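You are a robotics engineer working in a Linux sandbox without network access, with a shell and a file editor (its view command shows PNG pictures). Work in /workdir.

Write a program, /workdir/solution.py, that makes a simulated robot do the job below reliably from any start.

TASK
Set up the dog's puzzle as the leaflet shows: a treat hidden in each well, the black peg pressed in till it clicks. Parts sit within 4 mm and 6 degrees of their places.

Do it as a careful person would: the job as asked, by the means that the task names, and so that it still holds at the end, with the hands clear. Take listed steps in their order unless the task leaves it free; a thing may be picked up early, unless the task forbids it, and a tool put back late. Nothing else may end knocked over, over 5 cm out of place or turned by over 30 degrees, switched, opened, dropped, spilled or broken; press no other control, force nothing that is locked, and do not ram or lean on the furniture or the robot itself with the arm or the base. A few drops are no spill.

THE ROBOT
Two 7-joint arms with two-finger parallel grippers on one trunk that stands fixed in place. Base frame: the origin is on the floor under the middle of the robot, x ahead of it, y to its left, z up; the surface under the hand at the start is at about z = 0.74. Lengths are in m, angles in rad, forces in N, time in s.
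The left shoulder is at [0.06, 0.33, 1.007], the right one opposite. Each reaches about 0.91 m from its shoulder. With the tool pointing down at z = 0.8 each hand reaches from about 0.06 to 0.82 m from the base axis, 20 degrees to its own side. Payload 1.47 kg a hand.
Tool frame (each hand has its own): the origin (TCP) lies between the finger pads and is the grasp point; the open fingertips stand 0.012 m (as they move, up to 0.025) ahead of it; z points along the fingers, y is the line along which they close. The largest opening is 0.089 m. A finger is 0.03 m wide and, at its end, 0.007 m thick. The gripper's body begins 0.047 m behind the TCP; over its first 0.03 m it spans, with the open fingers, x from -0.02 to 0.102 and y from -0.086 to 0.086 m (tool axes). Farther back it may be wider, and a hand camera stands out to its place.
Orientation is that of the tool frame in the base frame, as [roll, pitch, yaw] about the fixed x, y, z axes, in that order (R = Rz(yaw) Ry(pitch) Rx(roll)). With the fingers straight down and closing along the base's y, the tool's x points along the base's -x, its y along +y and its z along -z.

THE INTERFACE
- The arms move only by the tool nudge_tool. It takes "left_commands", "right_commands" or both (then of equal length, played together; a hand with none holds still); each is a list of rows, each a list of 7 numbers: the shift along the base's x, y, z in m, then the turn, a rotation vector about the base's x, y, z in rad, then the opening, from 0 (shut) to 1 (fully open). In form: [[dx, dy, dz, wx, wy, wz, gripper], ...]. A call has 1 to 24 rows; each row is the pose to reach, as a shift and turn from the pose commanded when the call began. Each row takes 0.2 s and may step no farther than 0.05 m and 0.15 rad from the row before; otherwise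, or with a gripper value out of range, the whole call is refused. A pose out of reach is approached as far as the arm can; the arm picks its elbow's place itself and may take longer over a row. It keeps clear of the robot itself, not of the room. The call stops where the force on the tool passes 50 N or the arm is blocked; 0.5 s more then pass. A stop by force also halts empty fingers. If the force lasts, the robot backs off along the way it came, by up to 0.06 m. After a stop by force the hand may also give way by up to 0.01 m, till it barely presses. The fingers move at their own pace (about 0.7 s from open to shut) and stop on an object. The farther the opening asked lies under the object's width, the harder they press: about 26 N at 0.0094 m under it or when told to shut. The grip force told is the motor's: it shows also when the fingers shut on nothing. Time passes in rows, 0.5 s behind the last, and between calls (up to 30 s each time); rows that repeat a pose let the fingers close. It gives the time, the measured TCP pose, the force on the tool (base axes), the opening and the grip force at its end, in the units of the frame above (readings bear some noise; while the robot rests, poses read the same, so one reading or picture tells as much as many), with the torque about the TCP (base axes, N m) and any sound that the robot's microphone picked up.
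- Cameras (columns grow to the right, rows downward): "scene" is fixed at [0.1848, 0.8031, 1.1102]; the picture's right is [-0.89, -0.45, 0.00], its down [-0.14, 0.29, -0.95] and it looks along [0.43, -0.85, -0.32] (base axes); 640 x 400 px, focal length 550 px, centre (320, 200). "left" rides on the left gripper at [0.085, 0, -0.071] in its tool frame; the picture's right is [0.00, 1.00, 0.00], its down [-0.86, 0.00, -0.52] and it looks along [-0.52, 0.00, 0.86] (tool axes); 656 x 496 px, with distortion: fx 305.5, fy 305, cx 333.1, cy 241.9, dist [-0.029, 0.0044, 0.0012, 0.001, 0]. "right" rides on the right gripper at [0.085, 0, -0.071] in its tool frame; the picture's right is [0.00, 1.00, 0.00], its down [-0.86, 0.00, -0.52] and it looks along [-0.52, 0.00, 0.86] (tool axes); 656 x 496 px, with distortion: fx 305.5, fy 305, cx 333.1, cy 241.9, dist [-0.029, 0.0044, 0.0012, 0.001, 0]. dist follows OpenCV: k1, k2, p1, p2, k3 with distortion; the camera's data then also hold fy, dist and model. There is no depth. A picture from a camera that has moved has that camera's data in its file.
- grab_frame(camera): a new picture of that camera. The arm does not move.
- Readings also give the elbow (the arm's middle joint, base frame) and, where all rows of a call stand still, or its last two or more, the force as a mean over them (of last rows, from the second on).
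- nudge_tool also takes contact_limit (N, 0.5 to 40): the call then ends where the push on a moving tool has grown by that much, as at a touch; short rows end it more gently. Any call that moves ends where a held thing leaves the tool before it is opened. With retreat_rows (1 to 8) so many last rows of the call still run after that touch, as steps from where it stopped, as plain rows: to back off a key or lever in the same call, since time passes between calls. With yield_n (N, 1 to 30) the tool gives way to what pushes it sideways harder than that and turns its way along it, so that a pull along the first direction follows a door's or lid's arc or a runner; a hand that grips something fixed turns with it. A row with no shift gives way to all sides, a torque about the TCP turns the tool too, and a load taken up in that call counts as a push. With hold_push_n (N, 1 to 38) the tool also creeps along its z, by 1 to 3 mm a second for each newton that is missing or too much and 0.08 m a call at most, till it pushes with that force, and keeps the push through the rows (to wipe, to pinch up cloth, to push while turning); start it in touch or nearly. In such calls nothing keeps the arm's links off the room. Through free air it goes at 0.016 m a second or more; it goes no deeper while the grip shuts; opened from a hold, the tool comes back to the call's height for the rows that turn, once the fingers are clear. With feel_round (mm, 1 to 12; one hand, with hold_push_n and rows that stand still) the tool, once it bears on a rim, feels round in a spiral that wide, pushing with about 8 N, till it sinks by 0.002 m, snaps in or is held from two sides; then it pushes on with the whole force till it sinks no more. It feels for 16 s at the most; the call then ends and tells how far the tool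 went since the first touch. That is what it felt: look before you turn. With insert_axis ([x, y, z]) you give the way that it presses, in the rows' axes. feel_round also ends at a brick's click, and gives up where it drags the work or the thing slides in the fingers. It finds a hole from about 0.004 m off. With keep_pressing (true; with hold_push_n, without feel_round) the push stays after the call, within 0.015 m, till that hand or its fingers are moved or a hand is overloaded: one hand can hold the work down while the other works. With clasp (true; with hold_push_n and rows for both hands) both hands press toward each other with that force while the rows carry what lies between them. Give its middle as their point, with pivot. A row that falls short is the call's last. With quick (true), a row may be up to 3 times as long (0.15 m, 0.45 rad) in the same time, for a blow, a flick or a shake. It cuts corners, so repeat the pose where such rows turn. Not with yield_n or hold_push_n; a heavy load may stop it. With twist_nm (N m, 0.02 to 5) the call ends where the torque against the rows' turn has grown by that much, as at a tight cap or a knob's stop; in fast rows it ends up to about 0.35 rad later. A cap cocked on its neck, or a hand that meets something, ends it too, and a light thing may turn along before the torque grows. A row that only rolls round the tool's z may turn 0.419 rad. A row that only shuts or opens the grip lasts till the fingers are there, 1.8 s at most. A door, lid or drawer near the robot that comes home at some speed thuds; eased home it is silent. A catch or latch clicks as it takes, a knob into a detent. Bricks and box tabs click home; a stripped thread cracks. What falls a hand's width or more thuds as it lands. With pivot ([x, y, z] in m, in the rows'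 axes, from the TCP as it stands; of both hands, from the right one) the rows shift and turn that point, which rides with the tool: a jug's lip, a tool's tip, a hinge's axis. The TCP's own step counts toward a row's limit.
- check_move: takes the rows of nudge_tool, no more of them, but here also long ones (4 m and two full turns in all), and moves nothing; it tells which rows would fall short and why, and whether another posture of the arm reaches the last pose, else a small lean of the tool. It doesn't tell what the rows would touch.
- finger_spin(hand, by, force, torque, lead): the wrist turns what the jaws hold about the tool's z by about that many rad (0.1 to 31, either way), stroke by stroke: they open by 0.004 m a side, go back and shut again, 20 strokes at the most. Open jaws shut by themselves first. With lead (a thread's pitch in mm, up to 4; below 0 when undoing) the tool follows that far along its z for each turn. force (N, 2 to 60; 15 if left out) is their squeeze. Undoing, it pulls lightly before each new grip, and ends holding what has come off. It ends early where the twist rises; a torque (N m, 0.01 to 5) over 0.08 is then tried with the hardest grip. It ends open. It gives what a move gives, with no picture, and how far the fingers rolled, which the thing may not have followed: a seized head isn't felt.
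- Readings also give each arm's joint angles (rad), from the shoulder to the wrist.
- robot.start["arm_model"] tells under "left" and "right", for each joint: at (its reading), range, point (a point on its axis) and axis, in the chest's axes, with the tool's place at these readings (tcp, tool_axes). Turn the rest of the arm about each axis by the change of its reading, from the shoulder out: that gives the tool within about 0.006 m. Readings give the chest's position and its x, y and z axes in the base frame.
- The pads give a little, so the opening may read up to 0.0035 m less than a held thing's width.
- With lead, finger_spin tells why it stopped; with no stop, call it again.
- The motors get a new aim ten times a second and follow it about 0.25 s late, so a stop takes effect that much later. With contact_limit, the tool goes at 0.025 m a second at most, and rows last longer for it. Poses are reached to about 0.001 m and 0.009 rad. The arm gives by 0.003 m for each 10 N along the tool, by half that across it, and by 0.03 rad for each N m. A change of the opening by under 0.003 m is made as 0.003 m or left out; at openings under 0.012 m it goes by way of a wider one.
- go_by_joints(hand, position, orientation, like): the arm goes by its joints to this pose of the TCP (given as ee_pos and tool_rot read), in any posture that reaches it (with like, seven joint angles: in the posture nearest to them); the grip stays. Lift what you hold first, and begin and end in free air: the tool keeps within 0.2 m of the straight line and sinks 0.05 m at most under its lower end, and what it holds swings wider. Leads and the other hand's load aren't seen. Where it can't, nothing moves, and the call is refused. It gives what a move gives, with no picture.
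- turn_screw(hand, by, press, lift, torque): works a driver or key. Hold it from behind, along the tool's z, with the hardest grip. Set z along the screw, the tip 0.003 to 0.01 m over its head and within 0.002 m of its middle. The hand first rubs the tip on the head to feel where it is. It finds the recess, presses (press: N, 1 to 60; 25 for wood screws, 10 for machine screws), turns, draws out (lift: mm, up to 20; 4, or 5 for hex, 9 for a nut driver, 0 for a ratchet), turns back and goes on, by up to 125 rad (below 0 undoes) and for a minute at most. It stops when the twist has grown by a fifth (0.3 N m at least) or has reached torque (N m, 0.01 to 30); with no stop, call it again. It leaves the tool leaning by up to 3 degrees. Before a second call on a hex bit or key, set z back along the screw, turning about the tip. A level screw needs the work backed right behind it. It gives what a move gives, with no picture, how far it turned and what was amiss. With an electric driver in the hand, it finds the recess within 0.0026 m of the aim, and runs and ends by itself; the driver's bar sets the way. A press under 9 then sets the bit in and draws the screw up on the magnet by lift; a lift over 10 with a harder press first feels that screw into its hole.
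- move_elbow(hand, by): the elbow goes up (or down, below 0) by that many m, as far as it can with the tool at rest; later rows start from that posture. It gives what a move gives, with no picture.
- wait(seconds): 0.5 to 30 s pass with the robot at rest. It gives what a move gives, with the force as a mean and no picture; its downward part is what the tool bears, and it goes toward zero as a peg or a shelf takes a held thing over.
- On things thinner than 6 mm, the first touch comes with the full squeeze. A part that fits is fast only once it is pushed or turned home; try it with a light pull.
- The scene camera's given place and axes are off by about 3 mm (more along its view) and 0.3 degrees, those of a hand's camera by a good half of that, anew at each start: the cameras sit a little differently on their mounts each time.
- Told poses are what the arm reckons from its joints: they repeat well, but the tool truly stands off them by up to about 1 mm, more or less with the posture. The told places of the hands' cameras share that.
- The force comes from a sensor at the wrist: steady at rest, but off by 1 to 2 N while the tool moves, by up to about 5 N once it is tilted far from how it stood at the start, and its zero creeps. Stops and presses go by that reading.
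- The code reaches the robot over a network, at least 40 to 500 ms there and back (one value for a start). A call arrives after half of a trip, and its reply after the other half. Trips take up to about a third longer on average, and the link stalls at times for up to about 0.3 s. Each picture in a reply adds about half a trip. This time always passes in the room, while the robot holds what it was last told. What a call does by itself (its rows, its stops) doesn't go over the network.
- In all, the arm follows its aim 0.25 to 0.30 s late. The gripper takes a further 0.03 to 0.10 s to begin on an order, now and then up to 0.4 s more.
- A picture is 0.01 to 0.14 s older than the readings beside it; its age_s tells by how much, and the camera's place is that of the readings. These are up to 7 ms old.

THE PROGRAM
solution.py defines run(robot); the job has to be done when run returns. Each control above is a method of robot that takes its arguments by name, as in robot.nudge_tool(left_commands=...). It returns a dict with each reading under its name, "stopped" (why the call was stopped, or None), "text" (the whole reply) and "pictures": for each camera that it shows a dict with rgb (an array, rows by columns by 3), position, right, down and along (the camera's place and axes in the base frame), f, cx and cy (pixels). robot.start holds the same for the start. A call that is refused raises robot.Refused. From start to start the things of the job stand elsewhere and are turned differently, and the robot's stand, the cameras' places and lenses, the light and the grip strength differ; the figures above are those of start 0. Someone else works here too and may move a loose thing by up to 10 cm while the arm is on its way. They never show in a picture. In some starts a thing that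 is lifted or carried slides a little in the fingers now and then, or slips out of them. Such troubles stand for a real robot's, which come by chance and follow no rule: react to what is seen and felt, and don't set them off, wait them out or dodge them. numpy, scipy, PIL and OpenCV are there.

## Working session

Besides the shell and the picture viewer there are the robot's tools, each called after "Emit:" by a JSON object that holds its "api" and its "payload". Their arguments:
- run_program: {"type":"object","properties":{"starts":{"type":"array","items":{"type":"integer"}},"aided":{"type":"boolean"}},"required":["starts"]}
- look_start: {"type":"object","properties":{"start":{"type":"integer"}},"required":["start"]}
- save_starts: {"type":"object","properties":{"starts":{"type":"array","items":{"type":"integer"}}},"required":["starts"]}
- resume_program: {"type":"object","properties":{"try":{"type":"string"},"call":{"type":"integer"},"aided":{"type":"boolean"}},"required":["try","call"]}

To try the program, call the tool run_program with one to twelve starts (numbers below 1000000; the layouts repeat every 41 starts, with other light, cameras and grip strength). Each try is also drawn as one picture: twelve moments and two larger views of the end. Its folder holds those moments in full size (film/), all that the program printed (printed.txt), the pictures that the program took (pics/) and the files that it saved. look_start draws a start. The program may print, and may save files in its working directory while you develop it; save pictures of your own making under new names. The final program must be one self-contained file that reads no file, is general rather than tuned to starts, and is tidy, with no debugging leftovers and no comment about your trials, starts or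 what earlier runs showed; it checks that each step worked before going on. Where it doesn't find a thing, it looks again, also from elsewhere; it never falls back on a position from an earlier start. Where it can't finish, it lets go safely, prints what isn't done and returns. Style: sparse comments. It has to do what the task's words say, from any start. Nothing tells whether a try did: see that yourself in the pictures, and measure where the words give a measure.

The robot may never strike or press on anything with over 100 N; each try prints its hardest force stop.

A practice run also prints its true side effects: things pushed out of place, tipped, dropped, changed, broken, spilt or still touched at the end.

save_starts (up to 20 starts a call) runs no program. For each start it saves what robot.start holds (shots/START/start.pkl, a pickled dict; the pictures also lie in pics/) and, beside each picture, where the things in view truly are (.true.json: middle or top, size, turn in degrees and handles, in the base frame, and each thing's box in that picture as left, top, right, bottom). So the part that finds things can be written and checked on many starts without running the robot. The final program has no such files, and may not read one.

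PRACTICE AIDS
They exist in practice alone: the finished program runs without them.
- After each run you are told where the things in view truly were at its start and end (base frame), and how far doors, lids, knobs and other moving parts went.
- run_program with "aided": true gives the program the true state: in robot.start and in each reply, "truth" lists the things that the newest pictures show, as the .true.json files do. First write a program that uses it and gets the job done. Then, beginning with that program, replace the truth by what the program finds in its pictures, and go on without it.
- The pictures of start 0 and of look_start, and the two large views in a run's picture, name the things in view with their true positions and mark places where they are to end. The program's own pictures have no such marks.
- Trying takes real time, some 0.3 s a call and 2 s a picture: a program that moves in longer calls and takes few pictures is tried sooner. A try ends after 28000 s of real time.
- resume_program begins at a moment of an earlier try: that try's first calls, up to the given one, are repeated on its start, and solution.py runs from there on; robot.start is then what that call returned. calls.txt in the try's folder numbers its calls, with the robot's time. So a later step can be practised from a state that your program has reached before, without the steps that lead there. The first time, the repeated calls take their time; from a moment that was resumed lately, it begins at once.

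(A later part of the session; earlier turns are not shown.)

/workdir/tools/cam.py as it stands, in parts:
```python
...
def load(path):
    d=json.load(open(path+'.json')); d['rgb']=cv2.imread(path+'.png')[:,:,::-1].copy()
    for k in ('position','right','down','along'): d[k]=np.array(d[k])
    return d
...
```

```bash
cd /workdir; cat runs/007_start0/printed.txt | cut -c1-230 | head -330
```

```text
#1 t5 l park<survey  [ 359.8  460.3 1000.4] F [0.1, 0.1, 0.1] op 88.8 
#2 t9 r park<survey  [ 359.8 -459.8  999.8] F [-0.2, 0.0, 0.0] op 88.8 
#3 t11 r straighten<park {'hand': 'right'} [ 359.6 -459.8  999.6] F [-0.1, 0.0, 0.0] op 88.8 
#4 t14 r view_of<find_board  [ 523.2 -110.3  994.4] F [0.1, -0.3, 0.4] op 88.8 
#5 t15 r straighten<view_of {'hand': 'right'} [ 523.1 -110.6  994.3] F [0.3, -0.1, 0.2] op 88.8 
#6 LOOK 1 right view_of<find_board
#7 t20 r view_of<calibrate  [522.5 -28.6 903.5] F [-0.1, 0.3, -0.2] op 88.8 
#8 LOOK 2 right view_of<calibrate
#9 t24 r view_of<calibrate  [501.8 -78.2 904.5] F [0.3, 0.2, 0.0] op 88.8 
#10 LOOK 3 right view_of<calibrate
#11 t28 r view_of<calibrate  [ 553.5 -115.3  903.6] F [-0.1, 0.0, 0.5] op 88.8 
#12 LOOK 4 right view_of<calibrate
    track_board (0.85 1214) board [549.1  -71.31 762.25] yaw 93.9 lean 0.0 | err [ 0.1  -0.31 -0.75] yaw 94.0 tilt 0
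    calibrate [ 2.33  0.87 -0.09 -0.54 -0.21  0.  ]
#13 t32 r park<view_of  [ 359.2 -460.2 1000.1] F [0.1, 0.2, 0.3] op 88.8 
#14 t36 l view_of<calibrate  [576.2 -32.6 903.8] F [-0.3, 0.0, 0.6] op 88.8 
#15 LOOK 5 left view_of<calibrate
#16 t40 l view_of<calibrate  [522.7 -31.8 903.8] F [0.1, 0.1, 0.1] op 88.8 
#17 LOOK 6 left view_of<calibrate
#18 t44 l view_of<calibrate  [507.6 -94.9 904.2] F [0.0, 0.0, 0.3] op 88.8 
#19 t46 l straighten<view_of {'hand': 'left'} [507.8 -95.  905. ] F [0.2, 0.2, 0.5] op 88.8 
#20 LOOK 7 left view_of<calibrate
    track_board (0.86 1195) board [549.38 -71.15 762.69] yaw 94.2 lean 0.0 | err [ 0.38 -0.15 -0.31] yaw 94.0 tilt 0
    calibrate [-0.36 -0.62  4.91 -1.16 -1.27 -0.19]
#21 t50 l view_of<survey  [ 415.9  190.1 1000.6] F [-0.2, 0.2, 0.3] op 88.8 
#22 LOOK 8 left view_of<survey
    survey 0.00 board [549.38 -71.15 762.69] yaw 94.2 lean 0.0 | err [ 0.38 -0.15 -0.31] yaw 94.0 tilt 0
      0.00 leaflet [915.69 -50.12 870.5 ] yaw 1.9 lean 0.0
      0.85 peg block [ 710.25 -323.44  748.57] yaw 0.5 lean 0.0 | err [ 3.25 -0.44 -0.43] yaw -90.0 tilt 0
      0.93 green slider [ 420.8  -401.85  756.15] yaw 80.1 lean 0.0 | err [ 0.8  -0.85 -0.85] yaw 81.0 tilt 0
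      0.82 orange slider [ 605.24 -294.41  756.38] yaw 86.2 lean 0.0 | err [ 1.24 -1.41 -0.62] yaw -94.0 tilt 0
      0.92 purple slider [ 750.47 -178.45  756.83] yaw -2.0 lean 0.0 | err [ 3.47  0.55 -0.17] yaw 176.0 tilt 0
      0.96 blue lid [526.97 373.49 758.89] yaw -6.1 lean 0.0 | err [-0.03  1.49 -0.11] yaw 87.0 tilt 0
      0.91 yellow lid [447.36 288.62 759.02] yaw -4.7 lean 0.0 | err [0.36 0.62 0.02] yaw -166.0 tilt 0
      0.85 red lid [871.85 227.43 759.17] yaw -6.0 lean 0.0 | err [1.85 2.43 0.17] yaw 50.0 tilt 0
      0.54 peg [ 558.82 -481.33  749.8 ] yaw -1.7 lean 82.5 | err [-1.18  0.67 -0.2 ] yaw -106.0 tilt 83
      0.90 treat [606.89 225.47 751.93] yaw 4.1 lean 0.0 | err [ 0.89  1.47 -0.07] yaw -86.0 tilt 0
      0.91 treat [597.58 269.6  751.92] yaw -0.8 lean 0.0 | err [ 0.58  1.6  -0.08] yaw -93.0 tilt 0
      0.88 treat [616.28 181.24 751.9 ] yaw 11.1 lean 0.0 | err [ 1.28  1.24 -0.1 ] yaw -79.0 tilt 0
      0.87 treat [661.27 190.86 751.93] yaw 30.9 lean 0.0 | err [ 1.27  1.86 -0.07] yaw -58.0 tilt 0
      0.84 treat [642.66 278.88 751.92] yaw 18.3 lean 0.0 | err [ 0.66  0.88 -0.08] yaw -72.0 tilt 0
      0.86 treat [652.05 234.78 751.93] yaw 24.6 lean 0.0 | err [ 1.05  0.78 -0.07] yaw -65.0 tilt 0
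    plan left treat cost 1.42 [0.62 0.18 0.78 1.77 0.   0.  ]
#23 t55 l take<bring  [616.2 180.9 826.7] F [-0.1, 0.0, 0.2] op 27.6 
#24 LOOK 9 left take<bring
    sight [0.93] treat [616.25 180.72 751.68] yaw 11.2 lean 0.0 | err [ 1.25  0.72 -0.32] yaw -79.0 tilt 0
#25 t57 l take<bring  [616.1 180.8 798.7] F [-0.2, 0.0, 0.2] op 27.6 
#26 t59 l take<bring {'contact_limit': 5} [616.  180.3 776.6] F [-0.2, 0.0, 0.3] op 27.6 
#27 t60 l grip<take  [616.1 180.4 776.9] F [-0.2, 0.1, 0.5] op 15.2 
#28 t62 l bring<fill  [615.5 180.4 807.3] F [-0.1, 0.1, -0.1] op 15.2 
#29 t67 l set_down<bring  [ 512.2 -183.8  830.5] F [0.0, 0.3, 0.3] op 15.2 
#30 LOOK 10 left set_down<bring
    sight_load (0.73 22) grip [ 0.03  0.   20.61] axis [ 0. -0. -1.] treat [ 512.27 -183.79  805.39] yaw -85.3 lean 0.1 | err [ 0.27  0.21 -0.61] yaw -175.0 tilt 1
    track_board (0.85 557) board [549.12 -70.97 763.  ] yaw 94.3 lean 0.0 | err [ 0.12  0.03 -0.  ] yaw 94.0 tilt 0
#31 t69 l set_down<bring  [ 512.3 -183.7  809. ] F [-0.2, 0.1, 0.1] op 15.2 
#32 t71 l set_down<bring {'contact_limit': 4} [ 512.4 -184.   799.7] F [-0.2, 0.2, 0.2] op 15.2 
#33 t72 l grip<release  [ 512.4 -184.   799.7] F [-0.2, 0.2, 0.3] op 23.1 
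#34 t74 l rise<release  [ 512.6 -184.   859.7] F [-0.3, 0.4, 0.1] op 23.1 
#35 t76 l view_of<fill  [ 466.6 -167.1  843.4] F [0.0, 0.2, 0.1] op 45.2 
#36 LOOK 11 left view_of<fill
    track_board (0.96 847) board [549.07 -70.92 762.63] yaw 94.3 lean 0.0 | err [ 0.07  0.08 -0.37] yaw 94.0 tilt 0
    plan left treat cost 1.10 [0.66 0.19 0.78 0.58 0.   0.  ]
#37 t80 l take<bring  [661.4 190.8 827.5] F [0.1, 0.1, 0.0] op 28.3 
#38 LOOK 12 left take<bring
    sight [0.89] treat [661.03 189.92 751.62] yaw 31.7 lean 0.0 | err [ 1.03  0.92 -0.38] yaw -58.0 tilt 0
#39 t82 l take<bring  [661.3 190.  799.2] F [-0.2, 0.1, -0.1] op 28.3 
#40 t84 l take<bring {'contact_limit': 5} [661.2 190.1 777.1] F [-0.1, 0.1, 0.2] op 28.3 
#41 t86 l grip<take  [661.2 190.1 777.4] F [-0.2, -0.1, 0.3] op 13.7 
#42 t88 l bring<fill  [661.1 189.7 807.7] F [-0.1, -0.2, 0.0] op 13.7 
#43 t92 l set_down<bring  [ 508.3 -133.2  831.5] F [-0.1, -0.2, -0.1] op 0.0 {'stopped': 'stopped in row 16 (left hand): the held thing left the tool'}
#44 t93 l grip<set_down  [ 508.3 -133.1  831.5] F [-0.1, -0.2, -0.1] op 0.0 
Trying again: the treat slipped out of the fingers
#45 t94 l rise<back_off  [ 508.5 -132.7  860. ] F [-0.1, 0.1, 0.1] op 0.0 
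#46 t99 l park<view_of  [359.6 460.  999.9] F [0.0, -0.2, 0.0] op 0.0 
#47 t102 r view_of<locate  [ 478.4 -170.9  901.7] F [0.2, 0.6, 0.5] op 88.8 
#48 LOOK 13 right view_of<locate
#49 t106 r view_of<examine  [ 474.7 -149.7  872.6] F [0.2, 0.7, -0.1] op 88.8 
#50 t108 r straighten<view_of {'hand': 'right'} [ 474.7 -149.8  872.6] F [0.1, 0.8, -0.2] op 88.8 
#51 LOOK 14 right view_of<examine
#52 t113 r view_of<examine  [ 500.5 -226.2  872.7] F [-0.1, 0.3, 0.3] op 88.8 
#53 LOOK 15 right view_of<examine
    examine True [0.87] treat [ 512.74 -184.23  749.25] yaw 3.4 lean 5.5 | err [ 0.74 -0.23 -5.75] yaw -176.0 tilt 0
    plan None treat cost inf None
    stages [1.03 1.3  1.42 1.47 1.55 1.65]
    plan None treat cost inf None
Trying again: there is no way to bring the treat
    plan None treat cost inf None
    stages [1.43 1.64 1.69 1.76 1.77 2.08]
    plan None treat cost inf None
Trying again: there is no way to bring the treat
    plan None treat cost inf None
    stages [1.67 1.94 2.09 2.11 2.23 2.5 ]
    plan None treat cost inf None
Trying again: there is no way to bring the treat
    plan None treat cost inf None
    stages [1.58 1.92 1.92 2.37 2.44 2.48]
    plan None treat cost inf None
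Trying again: there is no way to bring the treat
    plan None treat cost inf None
    stages [1.61 1.79 2.06 2.09 2.29 2.45]
    plan None treat cost inf None
Trying again: there is no way to bring the treat
    plan None treat cost inf None
    stages [1.52 2.03 2.06 2.08 2.39 2.61]
    plan None treat cost inf None
Trying again: there is no way to bring the treat
    plan None treat cost inf None
    stages [1.83 1.93 2.   2.08 2.31 2.68]
    plan None treat cost inf None
Trying again: there is no way to bring the treat
.
.
.
.
.
.
.
.
.
.
.
.
.
.
.
.
.
.
.
.
.
.
.
.
.
.
.
.
.
.
real 176 cpu 17
Traceback (most recent call last):
  File "solution.py", line 1397, in run
    try: _run(_spy)
         ~~~~^^^^^^
  File "solution.py", line 1318, in run
    Job(robot).work()
    ~~~~~~~~~~~~~~~^^
  File "solution.py", line 1305, in work
    self.insist(self.fill, colour)
    ~~~~~~~~~~~^^^^^^^^^^^^^^^^^^^
  File "solution.py", line 1300, in insist
    raise Trouble("gave up")
<run_path>.Trouble: gave up
```

View /workdir/runs/007_start1/film.png

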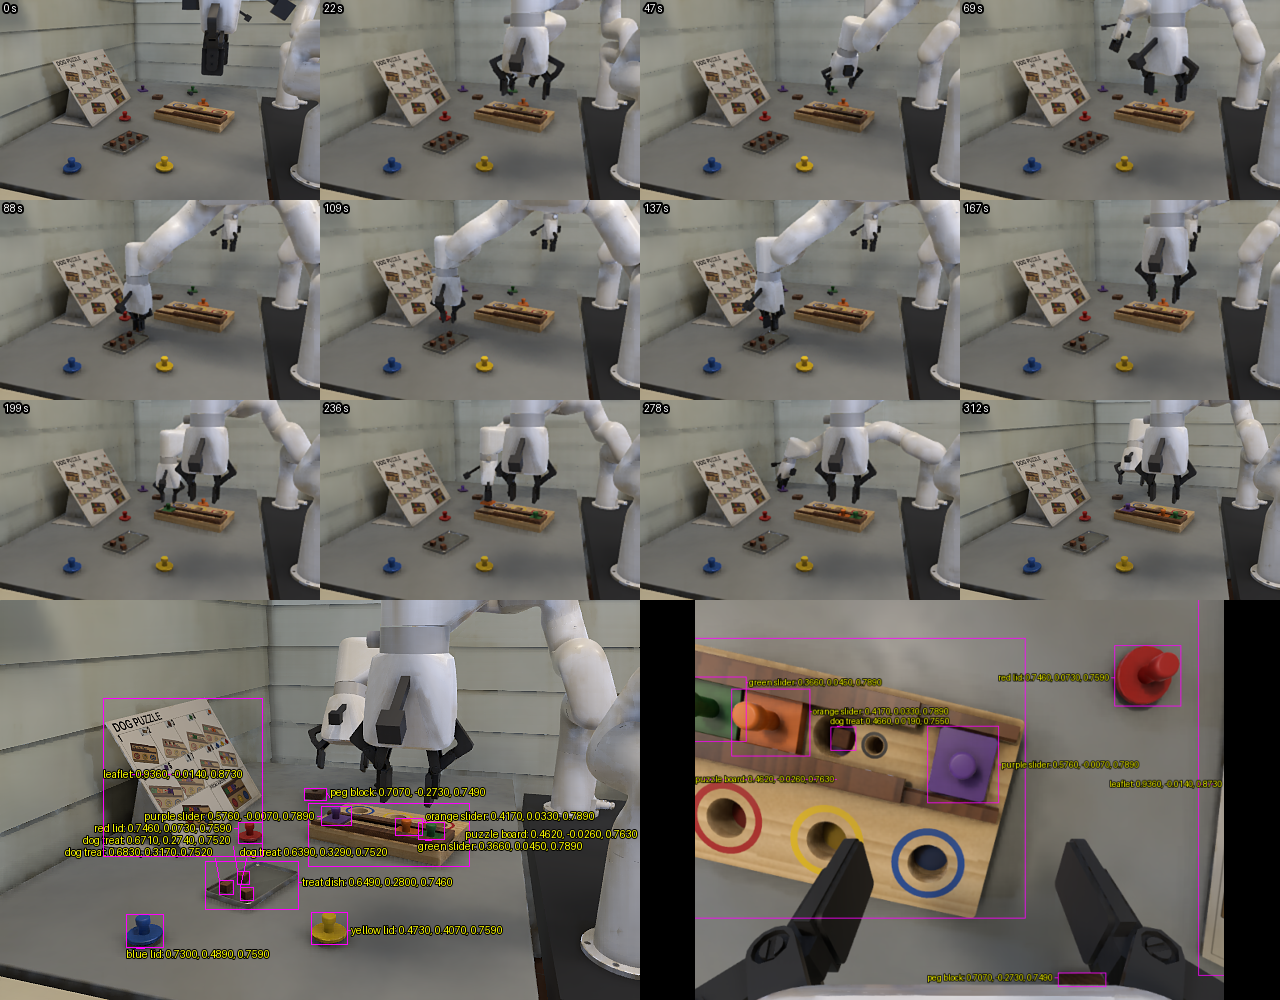

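```bash
cd /workdir; cat runs/007_start2/printed.txt | cut -c1-210 | grep -v '^\.$' | sed -n '1,45p;175,330p'
```

```text
#1 t5 l park<survey  [359.8 460.4 999.8] F [0.0, 0.0, -0.4] op 88.8 
#2 t8 r park<survey  [ 360.  -460.4  999.8] F [0.0, -0.1, 0.1] op 88.8 
#3 t10 r straighten<park {'hand': 'right'} [ 360.3 -460.3  999. ] F [0.1, -0.1, 0.2] op 88.8 
#4 t13 r view_of<find_board  [ 528.1 -121.   995.3] F [-1.2, -0.4, 1.2] op 88.8 
#5 LOOK 1 right view_of<find_board
#6 t17 r view_of<calibrate  [519.5 -53.4 907. ] F [0.9, -0.1, 0.0] op 88.8 
#7 t19 r straighten<view_of {'hand': 'right'} [519.9 -53.7 906.9] F [0.7, 0.0, -0.2] op 88.8 
#8 LOOK 2 right view_of<calibrate
#9 t22 r view_of<calibrate  [507.8 -92.8 906.9] F [-0.3, -0.1, 0.9] op 88.8 
#10 LOOK 3 right view_of<calibrate
#11 t25 r view_of<calibrate  [ 559.1 -131.8  905.9] F [-1.3, -0.2, 0.9] op 88.8 
#12 LOOK 4 right view_of<calibrate
    track_board (0.96 1385) board [554.4  -84.9  764.85] yaw -90.8 lean 0.0 | err [1.4  0.1  1.85] yaw -91.0 tilt 0
    calibrate [-0.8  -0.41  0.07 -0.48  1.75  0.23]
#13 t29 r park<view_of  [ 359.4 -459.9 1000.6] F [0.1, 0.0, 0.0] op 88.8 
#14 t33 l view_of<calibrate  [582.4 -46.7 906.1] F [0.5, 0.3, -0.5] op 88.8 
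#15 LOOK 5 left view_of<calibrate
#16 t36 l view_of<calibrate  [528.8 -44.8 906.7] F [0.0, -0.4, -1.0] op 88.8 
#17 LOOK 6 left view_of<calibrate
#18 t40 l view_of<calibrate  [ 521.2 -118.7  905.8] F [-0.9, -0.6, 0.0] op 88.8 
#19 t42 l straighten<view_of {'hand': 'left'} [ 521.  -119.   906.5] F [-0.7, -0.4, 0.7] op 88.8 
#20 LOOK 7 left view_of<calibrate
    track_board (0.96 1297) board [553.67 -85.49 765.1 ] yaw -90.7 lean 0.0 | err [ 0.67 -0.49  2.1 ] yaw -91.0 tilt 0
    calibrate [-0.35  0.97  3.46  0.35  1.67  0.25]
#21 t46 l view_of<survey  [ 415.8  189.8 1000.6] F [-0.3, -0.1, -0.3] op 88.8 
#22 LOOK 8 left view_of<survey
#23 t49 l view_of<survey  [ 737.6  205.2 1000.3] F [-0.5, -0.4, -0.5] op 88.8 
#24 LOOK 9 left view_of<survey
#25 t53 l park<view_of  [359.5 460.  999.4] F [0.1, 0.1, 0.2] op 88.8 
#26 t55 l straighten<park {'hand': 'left'} [359.7 460.2 999.8] F [0.1, 0.0, -0.3] op 88.8 
#27 t58 r view_of<survey  [ 734.3 -301.4 1001.1] F [-0.4, -0.3, 0.6] op 88.8 
#28 LOOK 10 right view_of<survey
    survey 0.00 board [553.67 -85.49 765.1 ] yaw -90.7 lean 0.0 | err [ 0.67 -0.49  2.1 ] yaw -91.0 tilt 0
      0.00 leaflet [916.28 -42.55 870.5 ] yaw 2.2 lean 0.0 | err [-17.72  -2.55  -2.5 ] yaw -88.0 tilt 0
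      0.90 peg block [ 708.96 -330.3   748.96] yaw -0.3 lean 0.0 | err [ 1.96 -7.3  -0.04] yaw -90.0 tilt 0
      0.88 green slider [ 717.03 -199.89  756.77] yaw 22.4 lean 0.0 | err [ 3.03 -5.89 -0.23] yaw -159.0 tilt 0
      0.89 orange slider [ 831.22 -397.06  757.02] yaw 140.5 lean 0.0 | err [ 2.22 -2.06  0.02] yaw -39.0 tilt 0
      0.94 purple slider [ 435.94 -406.07  756.76] yaw 120.7 lean 0.0 | err [-0.06 -1.07 -0.24] yaw -59.0 tilt 0
      0.97 blue lid [596.05 155.65 759.01] yaw -0.3 lean 0.0 | err [ 2.05 -1.35  0.01] yaw 113.0 tilt 0
      0.92 yellow lid [447.48 178.67 759.14] yaw 0.3 lean 0.0 | err [ 0.48 -2.33  0.14] yaw -119.0 tilt 0
      0.89 red lid [431.03 358.51 759.09] yaw -0.6 lean 0.0 | err [ 1.03 -0.49  0.09] yaw -169.0 tilt 0
      0.63 peg [ 567.47 -347.72  749.84] yaw -103.3 lean 82.5 | err [ 0.47  0.28 -0.16] yaw 2.0 tilt 83
      0.81 treat [712.18 245.72 751.96] yaw 5.6 lean 0.0 | err [ 2.18 -1.28 -0.04] yaw -83.0 tilt 0
      0.90 treat [723.47 201.94 751.94] yaw 11.1 lean 0.0 | err [ 2.47 -2.06 -0.06] yaw -76.0 tilt 0
      0.80 treat [768.68 213.23 751.96] yaw 22.0 lean 0.0 | err [ 2.68 -1.77 -0.04] yaw -55.0 tilt 0
#124 t224 r set_down<bring  [ 597.  -189.3  853.4] F [-0.9, -0.8, -0.2] op 20.7 
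#125 LOOK 29 right set_down<bring
    sight_load (1.00 140) grip [-6.82  0.25 13.72] axis [ 0.34  0.01 -0.94] orange slider [ 598.48 -190.14  827.17] yaw -91.3 lean 0.3 | err [ 0.48 -0.14  1.17] yaw 89.0 tilt 0
    track_board (0.93 758) board [553.62 -85.19 764.4 ] yaw -90.9 lean 0.0 | err [ 0.62 -0.19  1.4 ] yaw -91.0 tilt 0
#126 t225 r set_down<bring  [ 595.5 -189.8  829.3] F [-0.8, -0.7, -0.2] op 20.7 
#127 t227 r set_down<bring {'contact_limit': 4} [ 595.7 -190.2  817.2] F [0.0, -0.6, 2.2] op 20.7 
#128 t229 r grip<release  [ 595.8 -190.3  816.1] F [-1.0, -0.8, 0.1] op 27.3 
#129 t231 r rise<release  [ 596.  -189.8  876.2] F [-0.9, -0.9, -0.1] op 27.3 
#130 t233 r take<shift  [ 597.1 -190.8  866. ] F [0.0, -0.7, -0.1] op 42.0 
#131 LOOK 30 right take<shift
    sight [0.84] orange slider [ 597.93 -191.73  789.83] yaw -91.5 lean 0.2 | err [ 1.93 -0.73  0.83] yaw 90.0 tilt 0
#132 t235 r take<shift  [ 597.8 -191.3  836.7] F [-0.2, -0.7, 0.2] op 42.0 
#133 t237 r take<shift {'contact_limit': 5} [ 598.  -191.3  814.3] F [-0.1, -0.8, 0.2] op 42.0 
#134 t239 r grip<take  [ 598.  -191.8  814.7] F [-0.1, -0.7, 0.1] op 20.4 
#135 t242 r shift<slide {'contact_limit': 8} [ 598.4 -136.8  814.9] F [-0.6, -1.1, 0.2] op 20.4 
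#136 t245 r shift<slide {'contact_limit': 8} [598.7 -81.4 814.6] F [0.1, -0.8, -0.1] op 20.4 
#137 t248 r shift<slide {'contact_limit': 8} [599.8 -26.5 815.1] F [0.0, -0.8, 0.1] op 20.4 
#138 t250 r grip<release  [599.8 -26.6 815. ] F [-0.1, -0.9, 0.0] op 27.3 
#139 t252 r rise<release  [599.7 -26.6 875.8] F [-0.2, -0.8, -0.1] op 27.3 
#140 LOOK 31 right shift<slide
    track_board (0.96 1078) board [553.23 -84.49 764.26] yaw -90.8 lean 0.0 | err [0.23 0.51 1.26] yaw -91.0 tilt 0
    sight [0.97] orange slider [601.93 -26.82 789.19] yaw -90.6 lean 0.2 | err [ 2.93 -0.82  0.19] yaw 90.0 tilt 0
    plan right purple slider cost 1.12 [ 0.44 -0.41  0.78  1.05  0.    0.  ]
#141 t256 r take<bring  [ 435.8 -406.3  830.6] F [-0.3, -0.6, 0.1] op 42.0 
#142 LOOK 32 right take<bring
    sight [0.97] purple slider [ 436.92 -406.46  757.23] yaw 120.7 lean 0.0 | err [ 0.92 -1.46  0.23] yaw -59.0 tilt 0
#143 t257 r take<bring  [ 437.  -406.4  802.8] F [-0.2, -0.6, 0.3] op 42.0 
#144 t259 r take<bring {'contact_limit': 5} [ 436.8 -406.1  781.6] F [-0.1, -0.8, 0.2] op 42.0 
#145 t261 r grip<take  [ 436.7 -406.1  781.6] F [-0.2, -0.7, 0.5] op 20.7 
#146 t262 r bring<slide  [ 437.  -406.   811.7] F [-0.1, -0.6, 0.1] op 20.7 
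#147 t266 r set_down<bring  [ 596.9 -189.8  849.3] F [-0.2, -0.9, -0.1] op 20.7 
#148 LOOK 33 right set_down<bring
    sight_load (0.96 188) grip [ 0.38  0.38 11.98] axis [-0.01 -0.02 -1.  ] purple slider [ 597.66 -190.06  826.33] yaw 89.4 lean 1.3 | err [ 1.66 -0.06  1.33] yaw -91.0 tilt 1
    track_board (0.90 564) board [554.68 -84.87 764.34] yaw -90.7 lean 0.0 | err [1.68 0.13 1.34] yaw -91.0 tilt 0
#149 t267 r set_down<bring  [ 597.8 -190.6  826.6] F [-0.4, -0.7, 0.0] op 20.7 
#150 t270 r set_down<bring {'contact_limit': 4} [ 598.2 -190.7  813.7] F [-0.2, -1.3, 0.6] op 20.7 
#151 t271 r grip<release  [ 598.2 -190.5  813.7] F [-0.1, -0.6, 0.2] op 27.3 
#152 t273 r rise<release  [ 598.3 -190.4  874. ] F [-0.4, -0.6, 0.1] op 27.3 
#153 t276 r take<shift  [ 598.1 -191.1  865.3] F [-0.3, -0.5, 0.3] op 42.0 
#154 LOOK 34 right take<shift
    sight [0.96] purple slider [ 598.47 -190.65  789.92] yaw 89.7 lean 0.1 | err [ 1.47 -0.65  0.92] yaw -91.0 tilt 0
#155 t278 r take<shift  [ 598.9 -191.2  836.7] F [-0.1, -0.6, 0.1] op 42.0 
#156 t280 r take<shift {'contact_limit': 5} [ 597.9 -190.7  814.7] F [-0.3, -0.5, 0.2] op 42.0 
#157 t281 r grip<take  [ 598.6 -190.6  815.2] F [-0.2, -0.6, 0.6] op 20.7 
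#158 t284 r shift<slide {'contact_limit': 8} [ 598.8 -152.   815.3] F [-0.2, -0.6, 0.1] op 20.7 
#159 t286 r shift<slide {'contact_limit': 8} [ 599.7 -114.1  815.3] F [0.0, -0.7, 0.2] op 20.7 
#160 t288 r shift<slide {'contact_limit': 8} [600.1 -76.1 815.2] F [-0.3, -0.4, 0.0] op 20.7 
#161 t290 r grip<release  [600.1 -76.1 815.2] F [-0.1, -0.5, 0.1] op 27.3 
#162 t292 r rise<release  [599.8 -75.8 875.2] F [-0.2, -0.7, 0.1] op 27.3 
#163 LOOK 35 right shift<slide
    track_board (0.96 915) board [554.58 -84.35 764.24] yaw -90.7 lean 0.0 | err [1.58 0.65 1.24] yaw -91.0 tilt 0
    sight [0.95] purple slider [599.68 -77.33 789.76] yaw 89.3 lean 0.2 | err [ 1.68 -0.33  0.76] yaw -91.0 tilt 0
    plan right peg cost 4.38 [ 0.56 -0.38  0.77  1.35  0.93  0.  ]
#164 t296 r take<bring  [ 560.8 -377.3  819.5] F [-2.6, -0.8, 2.8] op 44.1 
#165 LOOK 36 right take<bring
    sight [0.46] peg [ 567.9  -349.35  749.78] yaw -103.0 lean 82.5 | err [ 0.9  -1.35 -0.22] yaw 2.0 tilt 83
#166 t298 r take<bring  [ 561.6 -376.9  791.7] F [-2.3, -0.9, 2.8] op 44.1 
#167 t300 r take<bring {'contact_limit': 5} [ 561.5 -376.9  769.5] F [-2.4, -0.8, 2.9] op 44.1 
#168 t301 r grip<take  [ 561.5 -376.9  769.5] F [-2.4, -0.9, 2.9] op 23.7 
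#169 t302 r bring<lock  [ 561.5 -376.4  799.8] F [-2.5, -0.7, 2.5] op 23.7 
#170 t306 r set_down<bring  [ 580.  -265.5  880.2] F [0.1, -0.7, 0.1] op 23.7 
#171 t310 r set_down<bring  [ 602.2 -128.   855.8] F [-1.5, -0.6, 1.1] op 23.7 
#172 LOOK 37 right set_down<bring
    sight_load (0.60 96) grip [-7.31  0.02 18.46] axis [-0.5   0.01 -0.87] peg [ 599.58 -113.07  824.23] yaw 100.2 lean 0.7 | err [ 0.58 -1.07 -0.77] yaw -105.0 tilt 0
    track_board (0.75 664) board [554.55 -88.21 763.55] yaw -91.0 lean 0.0 | err [ 1.55 -3.21  0.55] yaw -91.0 tilt 0
#173 t312 r set_down<bring  [ 601.3 -131.3  833.8] F [-1.6, -1.0, 1.2] op 23.7 
#174 t313 r set_down<bring {'contact_limit': 4} [ 601.2 -130.6  826.7] F [-1.7, 1.2, 1.5] op 23.7 {'stopped': 'stopped in row 6 (right hand): the force on the tool changed by as much as was asked'}
#175 t314 r grip<set_down  [ 601.3 -131.   826.8] F [-2.5, 1.4, 1.7] op 23.7 
#176 t316 r set_down<bring  [ 601.9 -131.5  838.4] F [-1.4, -0.8, 1.0] op 23.7 
#177 LOOK 38 right set_down<bring
    sight_load (0.46 72) grip [-7.31  0.02 18.46] axis [-0.5   0.01 -0.87] peg [ 599.21 -116.26  806.99] yaw 99.8 lean 0.1 | err [ 1.21 -1.26 -1.01] yaw -106.0 tilt 2
    track_board (0.65 510) board [554.5  -87.99 763.72] yaw -90.9 lean 0.0 | err [ 1.5  -2.99  0.72] yaw -91.0 tilt 0
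#178 t317 r set_down<bring  [ 601.7 -131.6  834.5] F [-1.5, -0.9, 1.3] op 23.7 
#179 t319 r set_down<bring {'contact_limit': 4} [ 601.9 -132.1  827. ] F [-1.8, 0.0, 1.3] op 23.7 {'stopped': 'stopped in row 6 (right hand): the force on the tool changed by as much as was asked'}
#180 t320 r grip<set_down  [ 602.3 -132.3  827.8] F [-1.9, -0.7, 1.3] op 23.7 
#181 t321 r set_down<bring  [ 602.7 -132.5  838.4] F [-1.7, -0.9, 1.1] op 23.7 
#182 LOOK 39 right set_down<bring
    sight_load (0.42 66) grip [-7.31  0.02 18.46] axis [-0.5   0.01 -0.87] peg [ 600.02 -117.26  806.99] yaw 99.8 lean 0.1 | err [ 1.02 -2.26 -0.01] yaw -106.0 tilt 2
    track_board (0.70 550) board [554.68 -87.97 763.46] yaw -91.0 lean 0.0 | err [ 1.68 -2.97  0.46] yaw -91.0 tilt 0
#183 t323 r set_down<bring  [ 602.2 -131.5  833.9] F [-1.5, -1.0, 1.2] op 23.7 
#184 t324 r set_down<bring {'contact_limit': 4} [ 602.7 -131.1  826.8] F [-1.6, -0.8, 1.4] op 23.7 {'stopped': 'stopped in row 6 (right hand): the force on the tool changed by as much as was asked'}
#185 t325 r grip<set_down  [ 602.7 -131.1  826.8] F [-1.7, -0.8, 1.2] op 23.7 
#186 t327 r set_down<bring  [ 602.4 -131.1  838.4] F [-1.4, -0.9, 0.9] op 23.7 
#187 LOOK 40 right set_down<bring
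    sight_load (0.45 71) grip [-7.31  0.02 18.46] axis [-0.5   0.01 -0.87] peg [ 599.29 -115.97  806.97] yaw 100.3 lean 0.4 | err [ 1.29 -1.97 -0.03] yaw -105.0 tilt 2
    track_board (0.65 544) board [554.7  -87.91 763.56] yaw -91.0 lean 0.0 | err [ 1.7  -2.91  0.56] yaw -91.0 tilt 0
#188 t328 r set_down<bring  [ 601.4 -131.7  833.7] F [-1.5, -0.5, 1.2] op 23.7 
#189 t330 r set_down<bring {'contact_limit': 4} [ 601.  -131.4  826.6] F [-1.7, -0.8, 1.1] op 23.7 {'stopped': 'stopped in row 6 (right hand): the force on the tool changed by as much as was asked'}
#190 t331 r grip<set_down  [ 601.2 -131.4  826.6] F [-1.6, -0.8, 1.1] op 23.7 
#191 t332 r set_down<bring  [ 602.1 -130.9  838.5] F [-1.4, -0.9, 1.1] op 23.7 
Trying again: the peg would not go down
#192 t336 r set_down<back_off  [ 479.7 -365.   799.5] F [2.2, 0.6, -1.2] op 23.7 
#193 LOOK 41 right set_down<back_off
    sight_load (0.99 157) grip [-7.67 -0.41 17.84] axis [-0.48  0.01 -0.88] peg [ 480.16 -393.34  779.82] yaw 93.3 lean 81.6 | err [ 0.16 -0.34  0.82] yaw -160.0 tilt 80
#194 t338 r set_down<back_off  [ 479.5 -366.3  776.7] F [2.4, 0.6, -1.1] op 23.7 
#195 t340 r set_down<back_off {'contact_limit': 4} [ 479.6 -365.7  769.5] F [2.9, -0.7, 1.3] op 23.7 
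#196 t341 r grip<release  [ 479.2 -365.5  769.2] F [2.4, 0.4, -0.9] op 28.5 
#197 t343 r rise<release  [ 479.2 -365.2  829.1] F [2.4, 0.5, -1.1] op 28.5 
#198 t344 r rise<back_off  [ 479.3 -365.5  860. ] F [2.4, 0.4, -1.1] op 28.5 
#199 t346 r view_of<locate  [ 483.8 -346.8  901.3] F [1.3, -0.2, -0.7] op 88.8 
#200 LOOK 42 right view_of<locate
#201 t348 r view_of<examine  [ 474.4 -348.6  851.4] F [1.3, -0.4, -0.4] op 88.8 
#202 LOOK 43 right view_of<examine
#203 t354 r view_of<examine  [ 461.  -438.9  851.1] F [-1.2, -0.8, 1.4] op 88.8 
#204 LOOK 44 right view_of<examine
    examine True [0.63] peg [ 480.45 -395.46  750.81] yaw 128.5 lean 83.1 | err [ 1.45 -1.46  0.81] yaw -165.0 tilt 83
    plan right peg cost 6.04 [ 0.48 -0.37  0.77 -1.56  0.84  0.  ]
    stages [4.54 4.68 4.98 6.47 7.52 7.99 9.61]
    plan right peg cost 5.50 [ 0.48 -0.38  0.77  1.58  0.    0.  ]
#205 t361 r take<bring  [ 480.6 -376.2  816.5] F [0.1, -0.6, 0.1] op 43.5 
#206 LOOK 45 right take<bring
    sight [0.77] peg [ 480.34 -395.17  750.75] yaw 128.5 lean 83.1 | err [ 1.34 -1.17  0.75] yaw -165.0 tilt 83
#207 t363 r take<bring  [ 480.2 -376.3  789.3] F [0.0, -0.7, 0.3] op 43.5 
#208 t365 r take<bring {'contact_limit': 5} [ 480.2 -376.6  767. ] F [-0.1, -0.7, 0.4] op 43.5 
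#209 t366 r grip<take  [ 480.2 -376.6  767. ] F [-0.1, -0.7, 0.2] op 23.7 
#210 t368 r bring<lock  [ 480.3 -376.7  797. ] F [0.0, -0.9, 0.0] op 23.7 
#211 t371 r set_down<bring  [ 512.  -362.1  846.8] F [0.1, -0.9, 0.6] op 23.7 
#212 t375 r set_down<bring  [ 539.9 -348.2  796.2] F [0.1, -0.8, 0.0] op 23.7 
#213 LOOK 46 right set_down<bring
    sight_load (0.79 96) grip [ 0.73 -0.23 13.94] axis [ 0.99  0.01 -0.13] peg [ 540.34 -330.24  779.69] yaw -55.9 lean 82.2 | err [ 1.34 -1.24  0.69] yaw 14.0 tilt 82
#214 t377 r set_down<bring  [ 538.8 -348.1  774.2] F [0.0, -0.7, 0.1] op 23.7 
#215 t378 r set_down<bring {'contact_limit': 4} [ 539.6 -348.5  766.9] F [0.2, -0.6, 0.4] op 23.7 {'stopped': 'stopped in row 5 (right hand): the force on the tool changed by as much as was asked'}
#216 t379 r grip<set_down  [ 539.6 -348.5  766.9] F [0.0, -0.5, 0.3] op 23.7 
#217 t380 r grip<release  [ 539.5 -348.6  766.9] F [0.0, -0.7, 0.3] op 29.1 
#218 t382 r rise<release  [ 539.4 -348.3  827.2] F [0.2, -0.7, 0.2] op 29.1 
    plan right peg cost 5.14 [ 0.54 -0.36  0.77  1.56  0.93  0.  ]
#219 t387 r take<bring  [ 539.5 -353.6  850.3] F [0.0, -0.7, 0.4] op 44.1 
#220 t390 r take<bring  [ 539.3 -358.1  819. ] F [-2.4, -0.8, 2.6] op 44.1 
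#221 LOOK 47 right take<bring
    sight [0.48] peg [ 540.91 -331.24  750.42] yaw -58.0 lean 82.5 | err [ 0.91 -2.24  0.42] yaw 12.0 tilt 82
#222 t392 r take<bring  [ 541.2 -359.2  791.6] F [-2.3, -0.9, 2.5] op 44.1 
#223 t394 r take<bring {'contact_limit': 5} [ 540.8 -358.8  769.7] F [-2.5, -0.9, 2.6] op 44.1 
#224 t395 r grip<take  [ 540.8 -358.8  769.8] F [-2.5, -0.9, 2.7] op 24.0 
#225 t397 r bring<lock  [ 541.3 -359.2  799.6] F [-2.5, -0.5, 2.3] op 0.0 {'stopped': 'stopped in row 5 (right hand): the held thing left the tool'}
#226 t398 r grip<bring  [ 541.3 -359.1  799.5] F [-2.5, -0.7, 2.2] op 0.0 
Trying again: the peg slipped out of the fingers
#227 t400 r rise<back_off  [ 540.7 -359.6  859.8] F [-2.3, -0.9, 2.6] op 0.0 
#228 t403 r view_of<locate  [ 500.1 -354.1  902. ] F [-0.6, -0.8, 1.1] op 88.5 
#229 LOOK 48 right view_of<locate
#230 t407 r view_of<examine  [ 516.9 -291.5  866.5] F [1.0, -0.5, -0.2] op 88.5 
#231 LOOK 49 right view_of<examine
#232 t412 r view_of<examine  [ 529.7 -378.1  866.2] F [-1.2, -1.0, 1.2] op 88.5 
#233 LOOK 50 right view_of<examine
    examine True [0.47] peg [ 541.76 -321.95  751.02] yaw 144.7 lean 92.6 | err [ 0.76 -0.95  1.02] yaw 13.0 tilt 82
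    plan right peg cost 4.47 [ 0.54 -0.35  0.77  1.56  0.93  0.  ]
#234 t416 r take<bring  [ 541.1 -352.7  818.6] F [-2.7, -1.0, 2.6] op 43.5 
#235 LOOK 51 right take<bring
    sight [0.41] peg [ 541.58 -322.04  750.97] yaw 144.6 lean 92.6 | err [ 0.58 -1.04  0.97] yaw 13.0 tilt 82
#236 t417 r take<bring  [ 541.2 -353.1  791. ] F [-2.6, -1.1, 2.5] op 43.5 
#237 t419 r take<bring {'contact_limit': 5} [ 541.3 -353.3  769. ] F [-2.5, -1.0, 2.5] op 43.5 
#238 t421 r grip<take  [ 541.3 -353.3  769.1] F [-2.6, -1.1, 2.5] op 23.7 
#239 t422 r bring<lock  [ 541.  -353.4  799.1] F [-2.6, -1.0, 2.3] op 23.7 
#240 t427 r set_down<bring  [ 568.1 -246.8  881. ] F [0.1, -0.6, 0.2] op 23.7 
#241 t431 r set_down<bring  [ 595.9 -135.8  855.2] F [-2.1, -1.2, 1.9] op 23.7 
#242 LOOK 52 right set_down<bring
    sight_load (0.65 101) grip [-6.16 -0.37 22.55] axis [-0.64  0.01 -0.76] peg [ 599.69 -117.16  822.79] yaw 76.4 lean 0.6 | err [ 0.69 -3.16 -1.21] yaw -126.0 tilt 10
```

```bash
cd /workdir; cat shots/0/pics/000_left.json; echo; python - <<'E'
import json
d=json.load(open('shots/0/pics/000_left.true.json'))
for t in d['things']: print(t)
print([k for k in d if k!='things'])
E
cat tools/cam.py; ls tools; head -30 runs/007_start2/calls.txt | cut -c1-200
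```

```text
{"position": [0.3462, 0.1702, 1.1158], "right": [-0.0003, 1.0, -0.0007], "down": [0.8555, 0.0007, 0.5177], "along": [0.5177, -0.0005, -0.8555], "f": 305.5, "cx": 333.1, "cy": 241.9, "fy": 305.0, "dist": [-0.029, 0.0044, 0.0012, 0.001, 0], "model": "radial", "age_s": 0.044}
{'name': 'puzzle board', 'centre': [0.549, -0.071, 0.763], 'size': [0.3, 0.19, 0.046], 'yaw': 94.0, 'tilt': 0, 'foot_top_z': [0.74, 0.786], 'box': [-3, 152, 278, 301]}
{'name': 'dog treat', 'centre': [0.597, 0.268, 0.752], 'size': [0.017, 0.017, 0.016], 'yaw': -93.0, 'tilt': 0, 'foot_top_z': [0.744, 0.76], 'box': [396, 253, 411, 269]}
{'name': 'dog treat', 'centre': [0.606, 0.224, 0.752], 'size': [0.017, 0.017, 0.016], 'yaw': -86.0, 'tilt': 0, 'foot_top_z': [0.744, 0.76], 'box': [366, 258, 379, 274]}
{'name': 'dog treat', 'centre': [0.615, 0.18, 0.752], 'size': [0.017, 0.017, 0.016], 'yaw': -79.0, 'tilt': 0, 'foot_top_z': [0.744, 0.76], 'box': [335, 263, 348, 279]}
{'name': 'dog treat', 'centre': [0.642, 0.278, 0.752], 'size': [0.017, 0.017, 0.016], 'yaw': -72.0, 'tilt': 0, 'foot_top_z': [0.744, 0.76], 'box': [399, 277, 413, 294]}
{'name': 'dog treat', 'centre': [0.651, 0.234, 0.752], 'size': [0.017, 0.017, 0.016], 'yaw': -65.0, 'tilt': 0, 'foot_top_z': [0.744, 0.76], 'box': [369, 282, 384, 298]}
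{'name': 'dog treat', 'centre': [0.66, 0.189, 0.752], 'size': [0.017, 0.017, 0.016], 'yaw': -58.0, 'tilt': 0, 'foot_top_z': [0.744, 0.76], 'box': [340, 287, 355, 303]}
{'name': 'blue lid', 'centre': [0.527, 0.372, 0.759], 'size': [0.052, 0.052, 0.039], 'yaw': 87.0, 'tilt': 0, 'foot_top_z': [0.74, 0.779], 'box': [467, 197, 508, 233]}
{'name': 'red lid', 'centre': [0.87, 0.225, 0.759], 'size': [0.052, 0.052, 0.039], 'yaw': 50.0, 'tilt': 0, 'foot_top_z': [0.74, 0.779], 'box': [350, 368, 378, 395]}
{'name': 'yellow lid', 'centre': [0.447, 0.288, 0.759], 'size': [0.052, 0.052, 0.039], 'yaw': -166.0, 'tilt': 0, 'foot_top_z': [0.74, 0.779], 'box': [411, 132, 457, 178]}
{'name': 'orange slider', 'centre': [0.604, -0.293, 0.757], 'size': [0.05, 0.056, 0.034], 'yaw': -94.0, 'tilt': 0, 'foot_top_z': [0.74, 0.774], 'box': [2, 245, 52, 279]}
{'name': 'purple slider', 'centre': [0.747, -0.179, 0.757], 'size': [0.05, 0.056, 0.034], 'yaw': 176.0, 'tilt': 0, 'foot_top_z': [0.74, 0.774], 'box': [113, 318, 154, 348]}
{'name': 'green slider', 'centre': [0.42, -0.401, 0.757], 'size': [0.05, 0.056, 0.034], 'yaw': 81.0, 'tilt': 0, 'foot_top_z': [0.74, 0.774]}
{'name': 'locking peg', 'centre': [0.56, -0.482, 0.75], 'size': [0.024, 0.024, 0.052], 'yaw': -106.0, 'tilt': 83, 'foot_top_z': [0.731, 0.769]}
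{'name': 'treat dish', 'centre': [0.628, 0.229, 0.746], 'size': [0.15, 0.1, 0.012], 'yaw': -78.0, 'tilt': 0, 'foot_top_z': [0.74, 0.752], 'box': [318, 239, 426, 309]}
{'name': 'peg block', 'centre': [0.707, -0.323, 0.749], 'size': [0.05, 0.05, 0.018], 'yaw': -90.0, 'tilt': 0, 'foot_top_z': [0.74, 0.758], 'box': [14, 300, 65, 330]}
['time_s']
import numpy as np, cv2, json
def load(path):
    d=json.load(open(path+'.json')); d['rgb']=cv2.imread(path+'.png')[:,:,::-1].copy()
    for k in ('position','right','down','along'): d[k]=np.array(d[k])
    return d
def proj(p,P):
    P=np.asarray(P,float)
    Q=(P-p['position'])@np.array([p['right'],p['down'],p['along']]).T
    x,y=Q[...,0]/Q[...,2],Q[...,1]/Q[...,2]
    k1,k2,p1,p2,k3=p.get('dist',[0]*5)
    r=x*x+y*y; g=1+r*(k1+r*(k2+r*k3))
    return np.stack([(x*g+2*p1*x*y+p2*(r+2*x*x))*p['f']+p['cx'],(y*g+p1*(r+2*y*y)+2*p2*x*y)*p.get('fy',p['f'])+p['cy']],-1)
def ray(p,uv):
    K=np.array([[p['f'],0,p['cx']],[0,p.get('fy',p['f']),p['cy']],[0,0,1]])
    n=cv2.undistortPoints(np.asarray(uv,float).reshape(-1,1,2),K,np.array(p.get('dist',[0]*5),float)).reshape(-1,2)
    return n[:,:1]*p['right']+n[:,1:]*p['down']+p['along']
def tri(obs):
    A=np.zeros((3,3));b=np.zeros(3)
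    for p,uv in obs:
        d=ray(p,[uv])[0];d/=np.linalg.norm(d);M=np.eye(3)-np.outer(d,d);A+=M;b+=M@p['position']
    X=np.linalg.solve(A,b)
    return X,[np.round(proj(p,X)-uv,1) for p,uv in obs]
def rect(p,c,yaw,z,hx,hy,res,grid=0.01):
    xs=np.arange(-hx,hx,res); ys=np.arange(hy,-hy,-res)
    X,Y=np.meshgrid(xs,ys); cs,sn=np.cos(yaw),np.sin(yaw)
    P=np.stack([c[0]+cs*X-sn*Y,c[1]+sn*X+cs*Y,0*X+z],-1)
    uv=proj(p,P).astype(np.float32)
    im=cv2.remap(p['rgb'][:,:,::-1],uv[...,0],uv[...,1],cv2.INTER_CUBIC)
    if grid:
        o=im.copy()
        for k in range(-30,31):
            u=int(round((k*grid+hx)/res)); v=int(round((hy-k*grid)/res))
            col=(255,255,0) if k%5==0 else (255,255,255)
            cv2.line(o,(u,0),(u,5000),col,1); cv2.line(o,(0,v),(5000,v),col,1)
        im=cv2.addWeighted(im,.75,o,.25,0)
    return im
base.py
build.sh
cam.py
dims.py
kin.py
lay.py
plantest.py
runs.py
shapefit.py
show.py
vis.py
1 4.7 s nudge_tool
2 8.4 s nudge_tool
3 10.0 s go_by_joints
4 13.0 s nudge_tool
5 13.1 s grab_frame
6 17.4 s nudge_tool
7 18.8 s go_by_joints
8 18.9 s grab_frame
9 21.5 s nudge_tool
10 21.6 s grab_frame
11 25.3 s nudge_tool
12 25.4 s grab_frame
13 28.7 s nudge_tool
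14 32.7 s nudge_tool
15 32.8 s grab_frame
16 35.9 s nudge_tool
17 36.0 s grab_frame
18 40.2 s nudge_tool
19 41.8 s go_by_joints
20 41.9 s grab_frame
21 46.0 s nudge_tool
22 46.1 s grab_frame
23 49.2 s nudge_tool
24 49.3 s grab_frame
25 53.2 s nudge_tool
26 54.7 s go_by_joints
27 58.4 s nudge_tool
28 58.5 s grab_frame
29 64.3 s nudge_tool
30 67.8 s nudge_tool
```

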